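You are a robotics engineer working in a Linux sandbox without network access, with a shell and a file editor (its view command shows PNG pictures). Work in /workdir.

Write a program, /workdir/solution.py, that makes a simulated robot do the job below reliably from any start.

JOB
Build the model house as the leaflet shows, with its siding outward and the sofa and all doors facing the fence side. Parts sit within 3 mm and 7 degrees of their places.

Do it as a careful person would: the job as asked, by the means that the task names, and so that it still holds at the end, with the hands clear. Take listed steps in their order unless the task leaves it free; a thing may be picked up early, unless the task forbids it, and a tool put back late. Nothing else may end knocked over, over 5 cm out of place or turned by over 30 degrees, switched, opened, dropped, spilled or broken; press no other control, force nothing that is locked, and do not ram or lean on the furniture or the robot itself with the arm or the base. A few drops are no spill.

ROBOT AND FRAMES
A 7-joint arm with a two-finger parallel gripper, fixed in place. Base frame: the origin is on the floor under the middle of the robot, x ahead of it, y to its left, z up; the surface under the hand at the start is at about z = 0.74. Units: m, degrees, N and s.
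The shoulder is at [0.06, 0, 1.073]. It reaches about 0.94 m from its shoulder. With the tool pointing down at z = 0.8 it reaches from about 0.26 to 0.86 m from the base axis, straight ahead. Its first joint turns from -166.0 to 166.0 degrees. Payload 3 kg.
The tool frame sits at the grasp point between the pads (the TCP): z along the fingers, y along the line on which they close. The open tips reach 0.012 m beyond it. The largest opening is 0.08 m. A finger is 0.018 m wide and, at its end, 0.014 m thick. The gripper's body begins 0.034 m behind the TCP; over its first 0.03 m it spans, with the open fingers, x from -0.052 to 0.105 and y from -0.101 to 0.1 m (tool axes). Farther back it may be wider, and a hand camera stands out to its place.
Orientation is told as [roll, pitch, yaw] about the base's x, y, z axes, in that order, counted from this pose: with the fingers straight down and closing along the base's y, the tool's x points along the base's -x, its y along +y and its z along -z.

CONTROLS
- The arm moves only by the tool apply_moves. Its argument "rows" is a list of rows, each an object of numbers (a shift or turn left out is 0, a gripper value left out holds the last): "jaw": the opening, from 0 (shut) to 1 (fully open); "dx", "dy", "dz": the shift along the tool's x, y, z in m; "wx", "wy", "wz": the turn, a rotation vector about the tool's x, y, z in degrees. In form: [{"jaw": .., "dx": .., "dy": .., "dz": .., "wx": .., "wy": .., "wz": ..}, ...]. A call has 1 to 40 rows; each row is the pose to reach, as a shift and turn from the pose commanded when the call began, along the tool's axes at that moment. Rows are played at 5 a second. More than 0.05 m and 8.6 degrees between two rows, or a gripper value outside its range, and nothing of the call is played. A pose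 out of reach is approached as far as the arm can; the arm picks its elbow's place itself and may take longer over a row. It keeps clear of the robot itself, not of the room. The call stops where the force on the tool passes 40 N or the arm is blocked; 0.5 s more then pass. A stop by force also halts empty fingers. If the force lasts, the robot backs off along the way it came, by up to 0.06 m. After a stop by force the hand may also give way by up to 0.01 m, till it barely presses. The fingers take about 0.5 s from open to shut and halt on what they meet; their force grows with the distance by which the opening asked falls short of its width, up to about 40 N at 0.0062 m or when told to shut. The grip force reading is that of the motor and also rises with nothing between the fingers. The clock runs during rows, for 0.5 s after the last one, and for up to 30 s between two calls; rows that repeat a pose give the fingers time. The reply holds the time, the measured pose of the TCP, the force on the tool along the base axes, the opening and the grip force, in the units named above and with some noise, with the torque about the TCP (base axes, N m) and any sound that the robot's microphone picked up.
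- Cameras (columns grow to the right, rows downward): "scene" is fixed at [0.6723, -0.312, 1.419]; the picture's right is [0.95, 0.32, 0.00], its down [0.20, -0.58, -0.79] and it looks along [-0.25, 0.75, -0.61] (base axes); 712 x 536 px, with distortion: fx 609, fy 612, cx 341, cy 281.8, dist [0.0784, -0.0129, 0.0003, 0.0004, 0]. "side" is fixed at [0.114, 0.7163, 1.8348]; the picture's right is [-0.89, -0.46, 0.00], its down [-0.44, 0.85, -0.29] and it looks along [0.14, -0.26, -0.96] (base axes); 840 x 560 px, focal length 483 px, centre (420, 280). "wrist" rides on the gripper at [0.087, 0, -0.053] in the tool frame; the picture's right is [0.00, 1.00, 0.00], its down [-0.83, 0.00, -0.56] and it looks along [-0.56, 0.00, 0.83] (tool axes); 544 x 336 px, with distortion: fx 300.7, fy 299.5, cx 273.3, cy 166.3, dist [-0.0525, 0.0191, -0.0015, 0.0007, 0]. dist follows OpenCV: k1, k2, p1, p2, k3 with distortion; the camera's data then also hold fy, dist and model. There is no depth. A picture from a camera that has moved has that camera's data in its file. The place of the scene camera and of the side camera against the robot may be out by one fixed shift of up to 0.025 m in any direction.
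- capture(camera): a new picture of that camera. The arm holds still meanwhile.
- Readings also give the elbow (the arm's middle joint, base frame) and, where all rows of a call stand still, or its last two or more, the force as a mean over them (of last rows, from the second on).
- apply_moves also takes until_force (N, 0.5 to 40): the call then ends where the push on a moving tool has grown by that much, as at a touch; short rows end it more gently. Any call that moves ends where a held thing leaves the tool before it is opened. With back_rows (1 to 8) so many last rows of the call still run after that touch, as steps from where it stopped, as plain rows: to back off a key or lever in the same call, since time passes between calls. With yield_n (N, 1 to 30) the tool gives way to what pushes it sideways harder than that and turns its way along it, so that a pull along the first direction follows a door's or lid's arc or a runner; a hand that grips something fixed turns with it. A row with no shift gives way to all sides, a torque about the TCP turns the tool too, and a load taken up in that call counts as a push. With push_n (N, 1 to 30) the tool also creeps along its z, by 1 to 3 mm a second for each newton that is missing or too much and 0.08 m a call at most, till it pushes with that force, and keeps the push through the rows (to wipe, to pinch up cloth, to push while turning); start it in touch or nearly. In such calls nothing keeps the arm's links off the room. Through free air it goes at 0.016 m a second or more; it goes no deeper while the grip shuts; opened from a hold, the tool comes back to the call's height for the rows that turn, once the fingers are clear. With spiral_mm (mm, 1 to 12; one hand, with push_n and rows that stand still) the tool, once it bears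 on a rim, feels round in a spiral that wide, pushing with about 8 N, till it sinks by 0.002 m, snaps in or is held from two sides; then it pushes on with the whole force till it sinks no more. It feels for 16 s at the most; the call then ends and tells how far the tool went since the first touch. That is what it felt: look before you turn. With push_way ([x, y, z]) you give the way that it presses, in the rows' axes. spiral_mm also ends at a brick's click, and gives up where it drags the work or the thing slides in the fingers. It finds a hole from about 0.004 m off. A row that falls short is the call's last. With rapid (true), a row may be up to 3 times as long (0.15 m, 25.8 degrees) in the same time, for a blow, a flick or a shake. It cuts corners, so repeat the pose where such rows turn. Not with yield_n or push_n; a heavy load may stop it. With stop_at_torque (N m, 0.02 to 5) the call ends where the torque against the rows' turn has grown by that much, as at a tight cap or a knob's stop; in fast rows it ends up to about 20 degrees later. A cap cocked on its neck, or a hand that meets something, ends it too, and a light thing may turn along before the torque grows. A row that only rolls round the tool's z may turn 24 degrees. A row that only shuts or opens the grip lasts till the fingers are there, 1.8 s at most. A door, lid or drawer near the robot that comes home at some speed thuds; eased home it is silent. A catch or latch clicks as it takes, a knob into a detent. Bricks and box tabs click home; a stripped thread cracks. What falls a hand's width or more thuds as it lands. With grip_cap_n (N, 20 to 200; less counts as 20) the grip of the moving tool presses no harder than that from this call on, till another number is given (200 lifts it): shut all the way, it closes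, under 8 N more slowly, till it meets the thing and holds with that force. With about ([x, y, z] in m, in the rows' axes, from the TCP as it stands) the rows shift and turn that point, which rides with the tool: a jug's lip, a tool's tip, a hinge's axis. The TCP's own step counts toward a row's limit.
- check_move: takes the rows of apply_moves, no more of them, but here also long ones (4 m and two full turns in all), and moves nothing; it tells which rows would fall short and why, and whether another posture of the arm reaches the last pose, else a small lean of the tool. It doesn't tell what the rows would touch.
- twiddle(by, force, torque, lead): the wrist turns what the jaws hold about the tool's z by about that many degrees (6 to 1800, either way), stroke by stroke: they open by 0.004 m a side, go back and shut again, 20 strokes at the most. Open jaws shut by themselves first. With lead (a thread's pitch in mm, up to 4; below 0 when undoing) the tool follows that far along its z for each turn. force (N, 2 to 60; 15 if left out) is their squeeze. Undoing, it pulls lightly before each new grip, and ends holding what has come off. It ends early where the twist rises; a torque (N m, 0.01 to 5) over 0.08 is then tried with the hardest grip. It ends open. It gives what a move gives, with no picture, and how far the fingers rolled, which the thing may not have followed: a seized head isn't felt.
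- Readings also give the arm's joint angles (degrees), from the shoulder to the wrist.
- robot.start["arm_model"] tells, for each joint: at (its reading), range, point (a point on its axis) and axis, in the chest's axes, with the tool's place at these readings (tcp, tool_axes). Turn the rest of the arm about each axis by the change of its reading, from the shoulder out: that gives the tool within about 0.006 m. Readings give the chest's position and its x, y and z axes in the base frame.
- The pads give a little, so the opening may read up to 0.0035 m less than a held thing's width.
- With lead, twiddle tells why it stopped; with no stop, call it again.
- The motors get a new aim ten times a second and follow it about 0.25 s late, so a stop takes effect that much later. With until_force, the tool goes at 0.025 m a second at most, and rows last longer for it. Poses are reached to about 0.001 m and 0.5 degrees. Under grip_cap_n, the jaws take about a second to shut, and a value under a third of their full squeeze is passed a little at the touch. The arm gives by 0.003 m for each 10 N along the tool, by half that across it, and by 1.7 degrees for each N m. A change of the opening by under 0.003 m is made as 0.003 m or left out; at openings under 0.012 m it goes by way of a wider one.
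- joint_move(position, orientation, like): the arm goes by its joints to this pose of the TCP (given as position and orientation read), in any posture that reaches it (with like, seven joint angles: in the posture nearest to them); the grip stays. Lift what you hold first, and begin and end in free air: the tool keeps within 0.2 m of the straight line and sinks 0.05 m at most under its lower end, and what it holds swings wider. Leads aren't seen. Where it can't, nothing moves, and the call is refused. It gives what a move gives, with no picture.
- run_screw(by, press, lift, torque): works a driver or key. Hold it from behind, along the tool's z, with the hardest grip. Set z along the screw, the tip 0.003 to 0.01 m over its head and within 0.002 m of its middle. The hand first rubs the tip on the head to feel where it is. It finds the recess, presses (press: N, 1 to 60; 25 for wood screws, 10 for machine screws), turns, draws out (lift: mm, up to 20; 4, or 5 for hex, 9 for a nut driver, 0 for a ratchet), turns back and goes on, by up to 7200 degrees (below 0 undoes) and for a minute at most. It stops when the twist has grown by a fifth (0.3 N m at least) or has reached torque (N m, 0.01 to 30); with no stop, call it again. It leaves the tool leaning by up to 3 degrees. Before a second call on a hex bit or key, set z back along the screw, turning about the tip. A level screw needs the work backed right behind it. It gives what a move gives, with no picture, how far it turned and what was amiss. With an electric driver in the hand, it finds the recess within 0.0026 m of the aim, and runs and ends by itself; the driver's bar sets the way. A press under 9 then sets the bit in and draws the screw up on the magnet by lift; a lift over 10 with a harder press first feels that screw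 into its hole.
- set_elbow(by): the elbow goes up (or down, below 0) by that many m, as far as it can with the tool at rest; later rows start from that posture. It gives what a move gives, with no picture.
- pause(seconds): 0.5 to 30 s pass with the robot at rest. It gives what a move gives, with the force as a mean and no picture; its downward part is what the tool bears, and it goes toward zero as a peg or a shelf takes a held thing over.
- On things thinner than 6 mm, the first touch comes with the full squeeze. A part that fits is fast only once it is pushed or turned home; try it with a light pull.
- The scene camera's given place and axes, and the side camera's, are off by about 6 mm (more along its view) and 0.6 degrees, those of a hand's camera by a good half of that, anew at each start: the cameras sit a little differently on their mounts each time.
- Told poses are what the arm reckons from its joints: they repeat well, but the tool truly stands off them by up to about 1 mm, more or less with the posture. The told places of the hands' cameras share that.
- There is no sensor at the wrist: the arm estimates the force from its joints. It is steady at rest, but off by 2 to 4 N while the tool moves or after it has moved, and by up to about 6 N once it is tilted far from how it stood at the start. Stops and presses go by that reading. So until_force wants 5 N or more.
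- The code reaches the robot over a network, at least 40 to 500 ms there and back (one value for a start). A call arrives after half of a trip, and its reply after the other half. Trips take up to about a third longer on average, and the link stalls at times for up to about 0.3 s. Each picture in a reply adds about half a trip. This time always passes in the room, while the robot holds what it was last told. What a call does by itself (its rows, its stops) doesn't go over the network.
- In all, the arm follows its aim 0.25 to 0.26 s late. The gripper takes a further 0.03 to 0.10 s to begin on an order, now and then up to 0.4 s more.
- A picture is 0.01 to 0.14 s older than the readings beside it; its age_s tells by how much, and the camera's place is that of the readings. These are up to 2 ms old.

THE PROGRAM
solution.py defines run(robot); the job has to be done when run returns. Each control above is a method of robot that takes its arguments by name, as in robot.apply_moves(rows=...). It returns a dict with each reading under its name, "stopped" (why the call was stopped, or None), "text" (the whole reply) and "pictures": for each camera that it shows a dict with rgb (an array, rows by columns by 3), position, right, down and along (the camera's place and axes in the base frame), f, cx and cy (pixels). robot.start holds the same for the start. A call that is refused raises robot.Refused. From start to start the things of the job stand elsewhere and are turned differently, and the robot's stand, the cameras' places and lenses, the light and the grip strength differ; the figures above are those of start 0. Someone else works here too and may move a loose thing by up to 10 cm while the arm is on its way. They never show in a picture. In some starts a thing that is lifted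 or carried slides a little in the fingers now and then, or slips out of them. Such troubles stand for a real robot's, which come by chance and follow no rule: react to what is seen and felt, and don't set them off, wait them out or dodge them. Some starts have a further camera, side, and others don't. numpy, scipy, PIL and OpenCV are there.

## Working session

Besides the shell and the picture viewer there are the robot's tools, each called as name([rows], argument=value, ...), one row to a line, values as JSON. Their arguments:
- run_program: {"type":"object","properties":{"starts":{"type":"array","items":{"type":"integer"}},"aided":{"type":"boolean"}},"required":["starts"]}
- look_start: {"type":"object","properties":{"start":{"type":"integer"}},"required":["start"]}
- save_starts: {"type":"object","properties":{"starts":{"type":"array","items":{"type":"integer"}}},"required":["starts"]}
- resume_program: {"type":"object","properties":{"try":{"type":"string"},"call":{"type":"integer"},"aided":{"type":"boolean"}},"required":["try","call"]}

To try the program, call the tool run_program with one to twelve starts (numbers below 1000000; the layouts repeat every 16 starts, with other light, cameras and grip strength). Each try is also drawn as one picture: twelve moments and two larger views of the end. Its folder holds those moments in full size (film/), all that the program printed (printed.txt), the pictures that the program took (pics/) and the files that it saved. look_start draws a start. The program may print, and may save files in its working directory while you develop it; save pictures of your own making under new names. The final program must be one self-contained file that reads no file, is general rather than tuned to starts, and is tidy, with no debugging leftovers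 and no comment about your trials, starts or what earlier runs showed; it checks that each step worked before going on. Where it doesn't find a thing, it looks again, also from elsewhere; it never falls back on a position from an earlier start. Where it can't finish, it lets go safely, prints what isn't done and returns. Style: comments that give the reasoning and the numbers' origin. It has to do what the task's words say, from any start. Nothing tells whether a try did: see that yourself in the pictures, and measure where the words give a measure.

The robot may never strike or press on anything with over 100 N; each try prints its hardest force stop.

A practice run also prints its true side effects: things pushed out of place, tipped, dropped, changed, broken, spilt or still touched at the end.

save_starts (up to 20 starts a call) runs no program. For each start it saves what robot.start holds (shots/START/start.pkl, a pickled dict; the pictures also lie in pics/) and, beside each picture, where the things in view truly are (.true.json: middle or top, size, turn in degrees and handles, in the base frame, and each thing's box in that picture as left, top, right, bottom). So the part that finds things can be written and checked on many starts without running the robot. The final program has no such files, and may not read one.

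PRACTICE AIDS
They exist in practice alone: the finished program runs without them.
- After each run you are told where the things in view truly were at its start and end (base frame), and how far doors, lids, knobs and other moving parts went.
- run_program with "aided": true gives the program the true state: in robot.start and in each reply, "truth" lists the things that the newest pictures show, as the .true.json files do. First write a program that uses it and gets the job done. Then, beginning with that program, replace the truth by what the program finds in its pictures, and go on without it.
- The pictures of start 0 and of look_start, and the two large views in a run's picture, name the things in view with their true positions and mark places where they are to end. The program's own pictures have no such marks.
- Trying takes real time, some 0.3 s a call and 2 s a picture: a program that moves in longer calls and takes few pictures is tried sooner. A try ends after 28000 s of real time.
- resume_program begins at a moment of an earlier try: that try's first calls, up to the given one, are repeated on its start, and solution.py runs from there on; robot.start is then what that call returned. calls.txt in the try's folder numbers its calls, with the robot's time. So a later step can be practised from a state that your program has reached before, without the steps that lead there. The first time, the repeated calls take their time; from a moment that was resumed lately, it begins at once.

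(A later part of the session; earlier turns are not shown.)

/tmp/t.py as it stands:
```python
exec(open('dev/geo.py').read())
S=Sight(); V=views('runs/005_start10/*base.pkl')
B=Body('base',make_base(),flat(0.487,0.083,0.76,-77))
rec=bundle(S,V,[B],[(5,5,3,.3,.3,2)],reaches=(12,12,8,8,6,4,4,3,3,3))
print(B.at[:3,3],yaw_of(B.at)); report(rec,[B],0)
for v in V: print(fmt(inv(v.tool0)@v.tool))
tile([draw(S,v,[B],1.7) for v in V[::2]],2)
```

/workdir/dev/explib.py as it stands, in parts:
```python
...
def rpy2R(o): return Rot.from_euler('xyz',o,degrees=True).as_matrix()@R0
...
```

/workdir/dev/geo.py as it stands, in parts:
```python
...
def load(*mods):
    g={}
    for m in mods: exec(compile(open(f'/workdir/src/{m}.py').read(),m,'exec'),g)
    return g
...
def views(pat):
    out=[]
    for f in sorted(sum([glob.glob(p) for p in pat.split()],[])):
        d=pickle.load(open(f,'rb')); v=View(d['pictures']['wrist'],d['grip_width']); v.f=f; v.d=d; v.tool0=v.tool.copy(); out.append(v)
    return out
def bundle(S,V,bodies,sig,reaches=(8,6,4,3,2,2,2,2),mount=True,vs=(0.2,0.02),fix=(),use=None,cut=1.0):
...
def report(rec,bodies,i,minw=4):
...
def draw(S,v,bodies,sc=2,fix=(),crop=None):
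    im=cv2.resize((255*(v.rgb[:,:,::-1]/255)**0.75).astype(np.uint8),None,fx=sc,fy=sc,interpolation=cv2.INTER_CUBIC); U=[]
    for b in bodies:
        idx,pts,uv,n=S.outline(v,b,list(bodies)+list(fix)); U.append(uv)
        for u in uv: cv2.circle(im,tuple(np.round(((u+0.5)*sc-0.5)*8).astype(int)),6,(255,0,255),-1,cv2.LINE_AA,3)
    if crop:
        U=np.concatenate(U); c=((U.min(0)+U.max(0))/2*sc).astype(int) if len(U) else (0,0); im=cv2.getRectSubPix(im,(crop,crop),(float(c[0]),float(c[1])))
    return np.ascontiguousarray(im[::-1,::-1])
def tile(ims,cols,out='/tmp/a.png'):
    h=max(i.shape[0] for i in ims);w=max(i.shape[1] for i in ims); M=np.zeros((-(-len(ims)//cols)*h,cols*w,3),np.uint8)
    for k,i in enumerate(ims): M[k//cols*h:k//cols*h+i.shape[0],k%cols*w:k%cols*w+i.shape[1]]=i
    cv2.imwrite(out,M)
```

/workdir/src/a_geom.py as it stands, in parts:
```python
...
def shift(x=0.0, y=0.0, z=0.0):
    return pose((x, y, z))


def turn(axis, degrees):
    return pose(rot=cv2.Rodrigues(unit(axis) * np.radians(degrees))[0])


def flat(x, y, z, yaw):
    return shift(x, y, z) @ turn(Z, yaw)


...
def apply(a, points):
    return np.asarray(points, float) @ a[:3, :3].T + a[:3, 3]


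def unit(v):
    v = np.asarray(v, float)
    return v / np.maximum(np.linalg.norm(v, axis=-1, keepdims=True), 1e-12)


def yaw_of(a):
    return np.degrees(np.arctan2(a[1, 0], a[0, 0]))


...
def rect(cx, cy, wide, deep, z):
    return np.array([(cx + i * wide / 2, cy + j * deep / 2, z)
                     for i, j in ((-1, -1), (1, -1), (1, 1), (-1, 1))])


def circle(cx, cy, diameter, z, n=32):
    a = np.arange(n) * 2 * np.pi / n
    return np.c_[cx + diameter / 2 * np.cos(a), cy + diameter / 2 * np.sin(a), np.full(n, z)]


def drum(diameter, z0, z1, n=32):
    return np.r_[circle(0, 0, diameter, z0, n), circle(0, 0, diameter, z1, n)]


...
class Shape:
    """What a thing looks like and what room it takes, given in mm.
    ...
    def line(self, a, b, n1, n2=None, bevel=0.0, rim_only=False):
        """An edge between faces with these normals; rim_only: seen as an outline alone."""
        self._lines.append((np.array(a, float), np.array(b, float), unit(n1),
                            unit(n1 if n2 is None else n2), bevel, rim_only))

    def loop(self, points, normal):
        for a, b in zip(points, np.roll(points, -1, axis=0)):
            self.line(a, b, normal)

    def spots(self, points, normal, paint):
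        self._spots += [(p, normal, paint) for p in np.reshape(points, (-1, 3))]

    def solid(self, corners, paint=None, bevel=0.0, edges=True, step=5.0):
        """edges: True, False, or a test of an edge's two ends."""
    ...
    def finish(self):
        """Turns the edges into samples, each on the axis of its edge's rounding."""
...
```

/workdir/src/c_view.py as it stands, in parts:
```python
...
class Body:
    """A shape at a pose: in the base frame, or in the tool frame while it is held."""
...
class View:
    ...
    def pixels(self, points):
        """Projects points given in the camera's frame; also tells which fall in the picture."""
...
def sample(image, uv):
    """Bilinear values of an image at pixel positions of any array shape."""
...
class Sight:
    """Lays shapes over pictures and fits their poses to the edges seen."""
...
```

View /tmp/a.png

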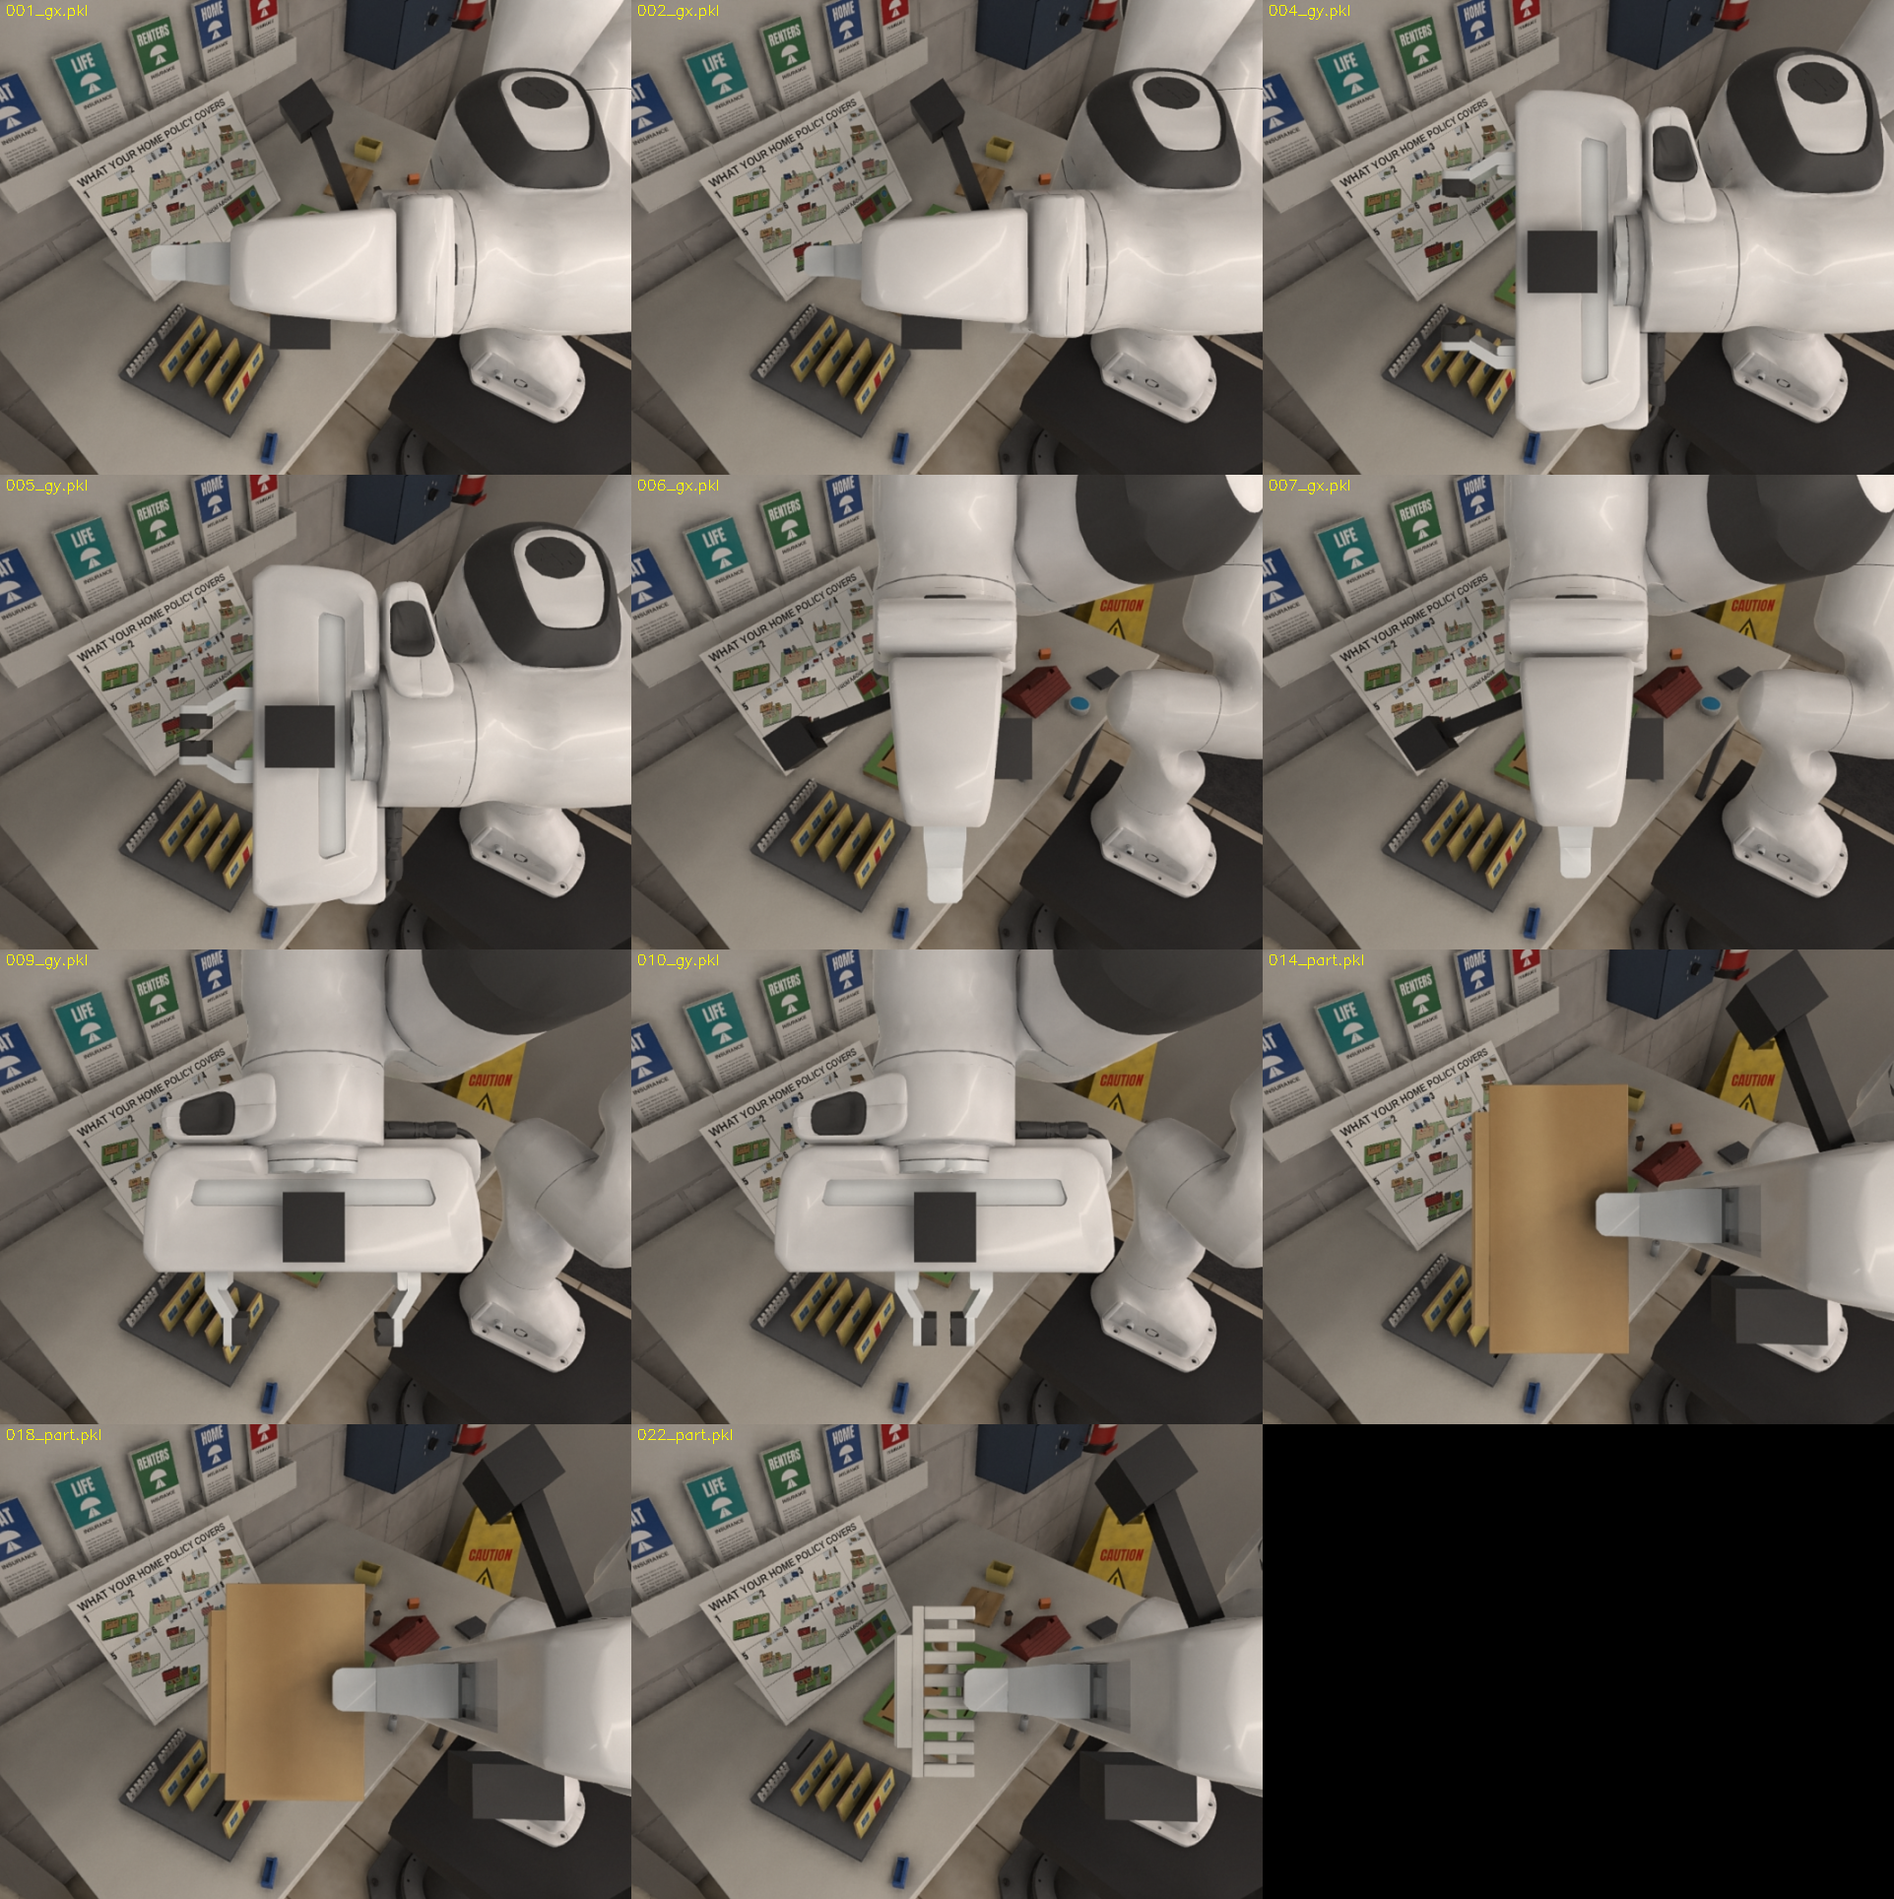

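```bash
cd /workdir; python3 -c "
import pickle
d=pickle.load(open('runs/005_start10/013_base.pkl','rb')); print({k:v for k,v in d.items() if k not in('pictures','truth')}, {k:v for k,v in d['pictures']['wrist'].items() if k!='rgb'})
import sys; sys.path.insert(0,'dev'); from explib import *
L=[]
for s in range(16):
    d=pickle.load(open(f'shots/{s}/start.pkl','rb')); p=d['pictures']['wrist']; R=rpy2R(d['orientation'])
    L.append(np.r_[R.T@(p['position']-d['position']),R.T@p['along'],R.T@p['right'],p['f'],p['cx'],p['cy'],p['dist'][0]])
print(np.mean(L,0).round(5),np.std(L,0).round(5))
"; sed -i "s/d\['grip_width'\]/d.get('grip_width',0.08)/" dev/geo.py; rm /tmp/a.png; python3 /tmp/t.py
```

```text
{'stopped': None, 'text': 'taken', 'taken': ''} {'position': array([0.4936, 0.1662, 0.9185]), 'right': array([-0.2251,  0.9743, -0.0018]), 'down': array([0.9705, 0.2243, 0.0881]), 'along': array([ 0.0863,  0.018 , -0.9961]), 'f': 300.7, 'cx': 273.3, 'cy': 166.3, 'fy': 299.5, 'dist': array([-0.0525,  0.0191, -0.0015,  0.0007,  0.    ]), 'model': 'radial', 'age_s': 0.04}
[ 8.6840e-02  7.0000e-05 -5.3080e-02 -5.6204e-01  1.3000e-04  8.2709e-01
 -1.4000e-04  1.0000e+00 -2.7000e-04  3.0070e+02  2.7330e+02  1.6630e+02
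 -5.2500e-02] [0.00057 0.00073 0.00013 0.00102 0.00117 0.00069 0.00121 0.      0.00115
 0.      0.      0.      0.     ]
n 6937 wmean 0.48 rms 0.324 mount [-0.14, -1.76, 1.05, -0.09, -0.08, -0.01]
[0.48741935 0.0824221  0.75998986] -76.57397694845186
  [165.0, -105.0, 0.0] [-165.0, -105.0, 0.0] w181/464 [-0.01, 0.21, 0.08]
  [-165.0, 105.0, 0.0] [-165.0, -105.0, 0.0] w267/354 [0.06, 0.01, 0.09]
  [165.0, -105.0, 0.0] [165.0, 105.0, 0.0] w158/286 [-0.1, 0.02, 0.02]
  [-165.0, 105.0, 0.0] [165.0, 105.0, 0.0] w465/570 [0.01, -0.09, 0.11]
  [-26.5, -8.7, 0.0] [-123.5, -8.7, 0.0] w19/311 [-0.0, -0.31, 0.25]
  [-123.5, 78.7, 0.0] [-26.5, 78.7, 0.0] w15/234 [-0.02, -0.54, -0.42]
  [-26.5, 85.3, 0.0] [-123.5, 85.3, 0.0] w8/233 [-0.02, -1.39, -0.28]
  [-145.3, -1.5, 0.0] [-138.7, -1.5, 0.0] w11/21 [-0.01, 0.1, 0.08]
  [-138.7, -1.5, 0.0] [-138.7, 71.5, 0.0] w25/146 [-0.04, 0.02, -0.46]
  [-138.7, 71.5, 0.0] [-145.3, 71.5, 0.0] w8/14 [0.01, 0.02, -0.06]
  [-145.3, 71.5, 0.0] [-145.3, -1.5, 0.0] w16/137 [0.23, 0.02, -0.19]
  [-11.3, -1.5, 0.0] [-4.7, -1.5, 0.0] w13/37 [0.01, 0.11, -0.09]
  [-11.3, 71.5, 0.0] [-11.3, -1.5, 0.0] w57/245 [0.01, 0.02, 0.13]
  [-147.5, -90.8, 0.0] [-96.5, -90.8, 0.0] w48/79 [0.0, -0.2, 0.12]
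  [-96.5, -85.2, 0.0] [-147.5, -85.2, 0.0] w62/74 [0.0, 0.02, 0.14]
  [-147.5, -85.2, 0.0] [-147.5, -90.8, 0.0] w6/10 [-0.13, 0.0, -0.04]
  [-53.5, -90.8, 0.0] [-2.5, -90.8, 0.0] w54/82 [-0.03, -0.18, 0.01]
  [-2.5, -90.8, 0.0] [-2.5, -85.2, 0.0] w7/10 [-0.09, 0.01, -0.29]
  [-2.5, -85.2, 0.0] [-53.5, -85.2, 0.0] w76/88 [-0.04, -0.02, -0.09]
  [-53.5, -85.2, 0.0] [-53.5, -90.8, 0.0] w9/13 [0.02, 0.0, -0.05]
  [15.5, 11.5, 0.0] [64.5, 11.5, 0.0] w139/164 [0.0, 0.01, -0.18]
  [64.5, 11.5, 0.0] [64.5, 78.5, 0.0] w159/197 [0.06, -0.0, -0.08]
  [64.5, 78.5, 0.0] [15.5, 78.5, 0.0] w88/115 [0.0, 0.2, -0.11]
  [15.5, 78.5, 0.0] [15.5, 11.5, 0.0] w90/161 [-0.21, 0.0, -0.01]
  [111.5, -59.5, 0.0] [134.5, -59.5, 0.0] w13/23 [0.0, -0.13, -0.28]
  [134.5, -59.5, 0.0] [134.5, -30.5, 0.0] w6/49 [-0.32, -0.07, 0.91]
  [134.5, -30.5, 0.0] [111.5, -30.5, 0.0] w35/56 [-0.04, 0.1, -0.27]
  [111.5, -30.5, 0.0] [111.5, -59.5, 0.0] w7/49 [0.43, 0.01, 0.26]
  [-115.5, 32.5, 0.0] [-70.5, 32.5, 0.0] w89/122 [-0.0, -0.07, -0.11]
  [-70.5, 32.5, 0.0] [-70.5, 53.5, 0.0] w26/53 [-0.01, -0.01, -0.11]
  [-70.5, 53.5, 0.0] [-115.5, 53.5, 0.0] w48/92 [-0.0, -0.02, 0.19]
  [-115.5, 53.5, 0.0] [-115.5, 32.5, 0.0] w15/48 [-0.42, 0.01, -0.44]
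  [-83.0, -105.0, 0.0] [-83.0, -16.0, 0.0] w84/173 [-0.14, -0.0, 0.21]
  [-67.0, -105.0, 0.0] [-67.0, -16.0, 0.0] w120/175 [0.03, 0.0, 0.06]
  [18.0, -105.0, 0.0] [18.0, 11.0, 0.0] w291/323 [-0.02, 0.0, 0.07]
  [62.0, -105.0, 0.0] [62.0, 11.0, 0.0] w248/292 [0.06, 0.01, 0.06]
[0.11, -0.05, -0.42, -0.01, -0.0, 0.01]
[0.06, 0.32, -0.2, -0.0, -0.0, 0.0]
[0.23, 0.01, -0.31, 0.0, 0.01, 0.0]
[-0.1, -0.15, -0.21, -0.01, -0.0, -0.01]
[-0.06, -0.5, 0.49, 0.01, 0.0, -0.01]
[-0.39, 0.39, 0.09, -0.0, -0.01, 0.0]
[-0.0, 0.28, 0.36, -0.0, 0.0, -0.0]
[0.16, -0.3, 0.21, 0.02, -0.0, -0.0]
```

```bash
cd /workdir; cat >> dev/geo.py <<'E'
def rectify(S,v,at,xr,yr,res=0.2,plane='xy',c=0):
    xs,ys=np.meshgrid(np.arange(xr[0],xr[1],res),np.arange(yr[1],yr[0],-res)); o=np.full(xs.size,float(c))
    P={'xy':np.c_[xs.ravel(),ys.ravel(),o],'xz':np.c_[xs.ravel(),o,ys.ravel()],'yz':np.c_[o,xs.ravel(),ys.ravel()]}[plane]*MM
    uv,_=v.pixels(apply(inv(S.mount)@inv(v.tool)@at,P))
    return cv2.remap(v.rgb,uv.reshape(xs.shape+(2,)).astype(np.float32),None,cv2.INTER_CUBIC)
def steps(S,v,at,a,b,thr=3):
    """colour steps on the segment a-b (mm, body frame), averaged over given parallel offsets"""
    a=np.array(a,float);b=np.array(b,float); L=np.linalg.norm(b-a); t=np.arange(0,L,0.05); P=a+t[:,None]*(b-a)/L
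    uv,_=v.pixels(apply(inv(S.mount)@inv(v.tool)@at,P*MM)); f=sample(cv2.GaussianBlur(v.rgb,(0,0),0.7),uv)
    g=np.linalg.norm(ndimage.gaussian_filter1d(f,5,axis=0,order=1),axis=1)*20
    k=np.argmax(np.abs(b-a)); return [(round(float(P[i,k]),2),int(g[i])) for i in range(1,len(t)-1) if g[i]>g[i-1] and g[i]>=g[i+1] and g[i]>thr]
E
cat >> /tmp/t.py <<'E'
print('----')
for v in (V[0],V[4]):
  for a,b in [((-150,20,0),(0,20,0)),((-150,49,0),(-25,49,0)),((-100,-20,0),(-100,95,0)),((-41,-20,0),(-41,95,0)),((-135,-10,0),(-20,-10,0)),((-141,-25,0),(-141,95,0))]:
    print(a,b,steps(S,v,B.at,a,b,12))
for a,b in [((80,52,0),(164,52,0)),((123,10,0),(123,100,0))]: print(a,b,steps(S,V[1],B.at,a,b,12))
for a,b in [((100,-45,0),(150,-45,0)),((123,-70,0),(123,-20,0))]: print(a,b,steps(S,V[2],B.at,a,b,12))
E
python3 /tmp/t.py | sed -n '/----/,$p'
```

```text
----
(-150, 20, 0) (0, 20, 0) [(-141.4, 90), (-134.65, 100), (-15.4, 75), (-8.8, 60)]
(-150, 49, 0) (-25, 49, 0) [(-141.4, 70), (-134.8, 79), (-115.9, 76), (-113.95, 13), (-111.6, 17), (-70.6, 27), (-50.6, 86), (-48.25, 18), (-33.5, 19), (-31.65, 35)]
(-100, -20, 0) (-100, 95, 0) [(-13.35, 74), (-6.75, 99), (32.35, 72), (36.35, 40), (52.55, 19), (77.05, 101), (80.7, 29), (83.7, 48)]
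(-41, -20, 0) (-41, 95, 0) [(-13.4, 70), (-11.05, 14), (-6.8, 97), (39.5, 94), (41.95, 12), (44.85, 32), (56.85, 21), (58.6, 32), (76.9, 90), (80.25, 31), (83.4, 47)]
(-135, -10, 0) (-20, -10, 0) [(-123.05, 100), (-120.85, 21), (-30.0, 28), (-27.15, 66)]
(-141, -25, 0) (-141, 95, 0) [(-12.95, 19), (-1.35, 67), (71.4, 62), (83.4, 17)]
(-150, 20, 0) (0, 20, 0) [(-141.45, 85), (-134.8, 101), (-15.35, 86), (-8.85, 46)]
(-150, 49, 0) (-25, 49, 0) [(-141.5, 72), (-134.8, 91), (-115.7, 72), (-113.9, 16), (-111.5, 12), (-70.65, 41), (-50.65, 72), (-31.35, 39)]
(-100, -20, 0) (-100, 95, 0) [(-13.3, 109), (-11.15, 51), (-6.5, 49), (32.35, 17), (49.2, 12), (53.45, 28), (77.75, 38), (83.3, 28)]
(-41, -20, 0) (-41, 95, 0) [(-13.3, 103), (-11.5, 52), (-6.65, 62), (39.25, 37), (58.9, 23), (77.3, 36), (82.8, 19), (83.55, 20)]
(-135, -10, 0) (-20, -10, 0) [(-123.05, 119), (-120.3, 14), (-27.25, 63)]
(-141, -25, 0) (-141, 95, 0) [(-12.75, 25), (-1.3, 86), (71.55, 33)]
(80, 52, 0) (164, 52, 0) [(91.65, 56), (98.15, 97), (102.4, 15), (149.3, 94), (156.05, 61)]
(123, 10, 0) (123, 100, 0) [(20.2, 60), (26.6, 111), (30.85, 33), (77.6, 84), (84.5, 55)]
(100, -45, 0) (150, -45, 0) [(112.1, 34), (134.2, 12), (135.65, 33)]
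(123, -70, 0) (123, -20, 0) [(-59.55, 53), (-55.75, 34), (-30.7, 27)]
```

```bash
cd /workdir; cat > src/b_kit.py <<'E'
# ---------------------------------------------------------------- the kit
# All sizes are in mm, measured once on close pictures of the parts. A part's frame has z up,
# its origin in the middle of the face it rests on when built in, and its front (siding, door,
# seat) toward -y. The base's origin is the middle of its lawn, with the fence side toward -y.

HOUSE_X, HOUSE_Y = -75.0, 35.0
WALL_HIGH, TAB_DEEP = 62.0, 8.0


def above(z):
    return lambda a, b: max(a[2], b[2]) > z + 0.01


def on_front(s, y, cx, wide, z0, z1, paint=None):
    """A painted rectangle on a face that looks toward -y."""
    s.loop(np.array([(cx - wide / 2, y, z0), (cx + wide / 2, y, z0),
                     (cx + wide / 2, y, z1), (cx - wide / 2, y, z1)]), -Y)
    if paint:
        s.spots([(cx + i * wide, y, z0 + k * (z1 - z0))
                 for i in (-0.25, 0, 0.25) for k in (0.25, 0.5, 0.75)], -Y, paint)


def make_base():
    s = Shape().solid(box(330, 210, (-20, 0)), edges=lambda a, b: min(a[2], b[2]) > -1)
    hx, hy = HOUSE_X, HOUSE_Y
    for opening in [(hx, hy - 45, 95.8, 6.7), (hx, hy + 45, 95.8, 6.7),
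                    (hx - 63, hy, 6.7, 72.8), (hx + 63, hy, 6.7, 72.8),
                    (-122, -88, 51.2, 5.7), (-28, -88, 51.2, 5.7),
                    (40, 45, 49.2, 67.2), (124, -45, 23.2, 29.2), (-93, 43, 45.2, 21.2)]:
        s.loop(rect(*opening, 0), Z)
    for ring in [(124, 52, 51.2), (124, 52, 64.3), (-41, 49, 19.2)]:
        s.loop(circle(*ring, 0, 48), Z)
    for x, y in ((hx - 8, -14), (hx + 8, -14), (18, 11), (62, 11)):   # path and driveway
        s.line((x, -105, 0), (x, y, 0), Z)
    s.spots([(x, y, 0) for x in (-155, -110, -40, 5, 80, 155) for y in (-70, -40)], Z, "green")
    s.spots([(x, y, 0) for x in (-155, 5, 80) for y in (10, 50, 95)], Z, "green")
    s.spots([(x, y, 0) for x in (-120, -95, -70, -45) for y in (10, 68)], Z, "wood")
    s.spots([(40, y, 0) for y in (-85, -55, -25, -5)], Z, "grey")
    return s.finish()


def make_rack():
    """Its origin lies on its top, midway between the two middle wall slots."""
    s = Shape().solid(box(170, (-87.5, 137.5), (-18, 0)), edges=above(-18))
    s.spots([(x, y, 0) for x in (-74, 74) for y in range(-75, 100, 20)], Z, "dark")
    return s.finish()


def make_wall(long, windows, door=False, peg=False):
    s = Shape().solid(box(long, 6, (0, WALL_HIGH)))
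    s.solid(box(long - 24, 6, (-TAB_DEEP, 0)), edges=False)
    for x in windows:
        on_front(s, -3, x, 25, 21, 47, "glass")
    if door:
        on_front(s, -3, 0, 21.5, 0, 45, "door")
    if peg:
        s.solid(drum(5, WALL_HIGH, WALL_HIGH + 7.5, 12), edges=False)
    along = np.linspace(-long / 2 + 5, long / 2 - 5, 9)
    s.spots([(x, -3, z) for x in along for z in (52, 57)], -Y, "yellow")
    s.spots([(x, -3, z) for x in along[[0, 1, 2, 6, 7, 8]] for z in (8, 15)], -Y, "yellow")
    s.spots([(x, 3, z) for x in along for z in (15, 35, 55)], Y, "wood")
    s.spots([(x, 0, WALL_HIGH) for x in along], Z, "wood")
    for side in (-1, 1):
        s.spots([(side * long / 2, 0, z) for z in (10, 25, 40, 55)], side * X, "wood")
    return s.finish()


def make_fence():
    s = Shape().solid(box(76, 4.5, (0, 5)), "white", bevel=0.4)
    for x in range(-35, 36, 10):
        s.solid(box((x - 3, x + 3), 4.5, (5, 28)), "white", bevel=0.6, edges=above(5), step=8)
    s.solid(box(70, 3, (16, 20)), edges=False)
    s.solid(box(50, 4.5, (-TAB_DEEP, 0)), edges=False)
    return s.finish()


def make_sofa():
    s = Shape().solid(box(44, 20, (0, 13)), "blue", bevel=1, edges=lambda a, b: min(a[2], b[2]) < 1 or max(a[1], b[1]) < 0)
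    s.solid(box(44, (4, 10), (13, 26)), "blue", bevel=1.5, edges=above(13))
    for x in ((-22, -17), (17, 22)):
        s.solid(box(x, (-10, 4), (13, 19)), "blue", bevel=1.2, edges=lambda a, b: max(a[2], b[2]) > 14 and min(a[1], b[1]) < 0)
    return s.finish()


def make_heater():
    s = Shape().solid(drum(18, 0, 42), "steel", bevel=0.0, step=9)
    return s.solid(drum(6, 42, 47, 16), edges=above(42)).finish()


def make_attic():
    s = Shape().solid(box(140, 100, (0, 8)), "wood", step=12)
    s.solid(box(50, 12, (8, 26)), "wood", bevel=0.8, step=8)
    for x in (-63, 63):
        s.loop(circle(x, 0, 6.6, 8, 16), Z)
    return s.finish()


ROOF_RIDGE, ROOF_EAVE = 44.0, 2.0
CHIMNEY_X = 52.0


def make_house_roof():
    def slope(y):
        return ROOF_RIDGE - abs(y) * (ROOF_RIDGE - ROOF_EAVE) / 56

    ends = [(x, y, slope(y)) for x in (-75, 75) for y in (-56, 0, 56)]
    s = Shape().solid(np.r_[rect(0, 0, 150, 112, 0), ends], "red", step=12,
                      edges=lambda a, b: a[1] != 0 or b[1] != 0)
    s.solid(box(64, 12, (slope(6), 56)), "red", bevel=0.8, edges=above(slope(6)), step=8)
    half = 7.6
    for side in (-1, 1):
        normal = (0, side * (ROOF_RIDGE - ROOF_EAVE), 56)
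        rim = [(CHIMNEY_X + i * half, side * j * half, slope(j * half))
               for i, j in ((-1, 0), (-1, 1), (1, 1), (1, 0))]
        for a, b in zip(rim, rim[1:]):
            s.line(a, b, normal)
    return s.finish()


def make_chimney():
    s = Shape().solid(box(14, 14, (0, 39)), "brick", bevel=0.5, edges=lambda a, b: min(a[2], b[2]) < 1)
    return s.solid(box(17, 17, (39, 43)), "dark", bevel=0.5).finish()


def make_garage():
    s = Shape().solid(box(48, 66, (0, 44)))
    s.loop(rect(0, 0, 38, 56, 44), Z)
    on_front(s, -33, 0, 38, 4, 36, "grey")
    for side in (-1, 1):
        s.spots([(side * 24, y, z) for y in (-24, -8, 8, 24) for z in (10, 22, 34)], side * X, "yellow")
        s.spots([(side * 21.5, y, 44) for y in (-24, -8, 8, 24)], Z, "yellow")
        s.spots([(x, side * 30.5, 44) for x in (-15, 0, 15)], Z, "yellow")
    s.spots([(x, 33, z) for x in (-10, 0, 10) for z in (12, 20, 28)], Y, "yellow")
    s.spots([(x, y, 44) for x in (-10, 10) for y in (-18, 0, 18)], Z, "yellow")
    return s.finish()


def make_garage_roof():
    s = Shape().solid(box(54, 72, (0, 9)), "dark", bevel=0.5, step=10)
    return s.solid(box(37, 55, (-8, 0)), edges=False).finish()


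def make_pool():
    s = Shape().solid(drum(50, 0, 20, 48))
    s.loop(circle(0, 0, 45, 20, 48), Z)
    s.spots(np.r_[circle(0, 0, 34, 20, 12), circle(0, 0, 16, 20, 6)], Z, "water")
    return s.finish()


def make_doghouse():
    ridge = [(0, -14, 30), (0, 14, 30)]
    s = Shape().solid(np.r_[box(22, 28, (0, 20)), ridge], bevel=0.6)
    s.spots([(x, -14, z) for x in (-3, 0, 3) for z in (6, 9, 12)], -Y, "dark")
    s.spots([(x, 14, z) for x in (-3, 0, 3) for z in (6, 9, 12)], Y, "orange")
    for side in (-1, 1):
        s.spots([(side * 11, y, z) for y in (-9, 0, 9) for z in (6, 14)], side * X, "orange")
        s.spots([(side * x, y, 30 - x * 10 / 11) for x in (3, 7) for y in (-9, 0, 9)],
                unit((side * 10, 0, 11)), "orange")
    return s.finish()


FINGER = Shape().solid(box(19, (-1, 15), (-11, 12))).solid(np.r_[box(19, (8, 15), (-11, -10)), box(24, (12, 27), (-30, -29))]).solid(box(24, (12, 27), (-40, -29))).finish()
FINGER.halo = 3 * MM
def fingers(opening):
    return [Body("finger%d" % k, FINGER, turn(Z, 180 * k) @ shift(y=opening / 2), held=True) for k in (0, 1)]
E
cat > /tmp/t.py <<'E'
exec(open('dev/geo.py').read())
S=Sight(); V=views('runs/004_start3/*.pkl runs/002_start3/001_base.pkl')
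Bs=[Body('base',make_base(),flat(0.333,0.487,0.76,-46)),Body('sofa',make_sofa(),flat(0.134,0.42,0.74,-65+180)),Body('waterheater',make_heater(),flat(0.046,0.474,0.74,0)),
Body('houseroof',make_house_roof(),flat(0.534,0.311,0.74,-119)),Body('chimney',make_chimney(),flat(0.426,0.097,0.74,148)),Body('_garage.',make_garage(),flat(0.692,0.155,0.74,58+180)),
Body('garageroof',make_garage_roof(),flat(0.41,0.168,0.748,-46)),Body('pool',make_pool(),flat(0.221,0.336,0.74,0)),Body('doghouse',make_doghouse(),flat(0.65,0.266,0.74,94+180))]
for b,s in zip(Bs,sys.argv[1]):
    if s=='1': b.at=b.at@turn(Z,180)
rec=bundle(S,V,Bs,[(5,5,.2,.05,.05,2)]*len(Bs),reaches=(12,12,8,8,6,4,4,3,3,3),use=lambda v,b:b.name in v.f or b.name=='base',vs=(0.3,0.02))
for i,b in enumerate(Bs):
    print(b.name,b.at[:3,3].round(4),yaw_of(b.at).round(1))
    if b.name in sys.argv[2:]: report(rec,Bs,i,2)
ims=[]
for b in Bs[1:]:
    vs=[v for v in V if b.name in v.f]
    if b.name=='houseroof': ims+=[draw(S,v,[b],1.5,crop=380) for v in vs[:3]]
    else: ims+=[draw(S,v,[b],{'garageroof':2.2,'_garage.':2.3}.get(b.name,3.5),crop=380) for v in (vs[1:3] if len(vs)>2 else vs[1:])]
tile(ims,5)
E
python3 /tmp/t.py 000000000
```

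```text
n 11258 wmean 0.68 rms 0.271 mount [0.37, -0.3, -4.9, 0.23, 0.11, -0.21]
base [0.332  0.4879 0.7602] -45.8
sofa [0.1338 0.4218 0.74  ] 115.2
waterheater [0.0455 0.4751 0.74  ] 0.1
houseroof [0.5335 0.3121 0.7405] -119.4
chimney [0.4249 0.0975 0.7398] 147.7
_garage. [0.6913 0.1565 0.7399] -122.1
garageroof [0.4088 0.1681 0.7477] -46.1
pool [0.2205 0.3379 0.7397] 0.2
doghouse [0.6492 0.267  0.7398] -86.2
```

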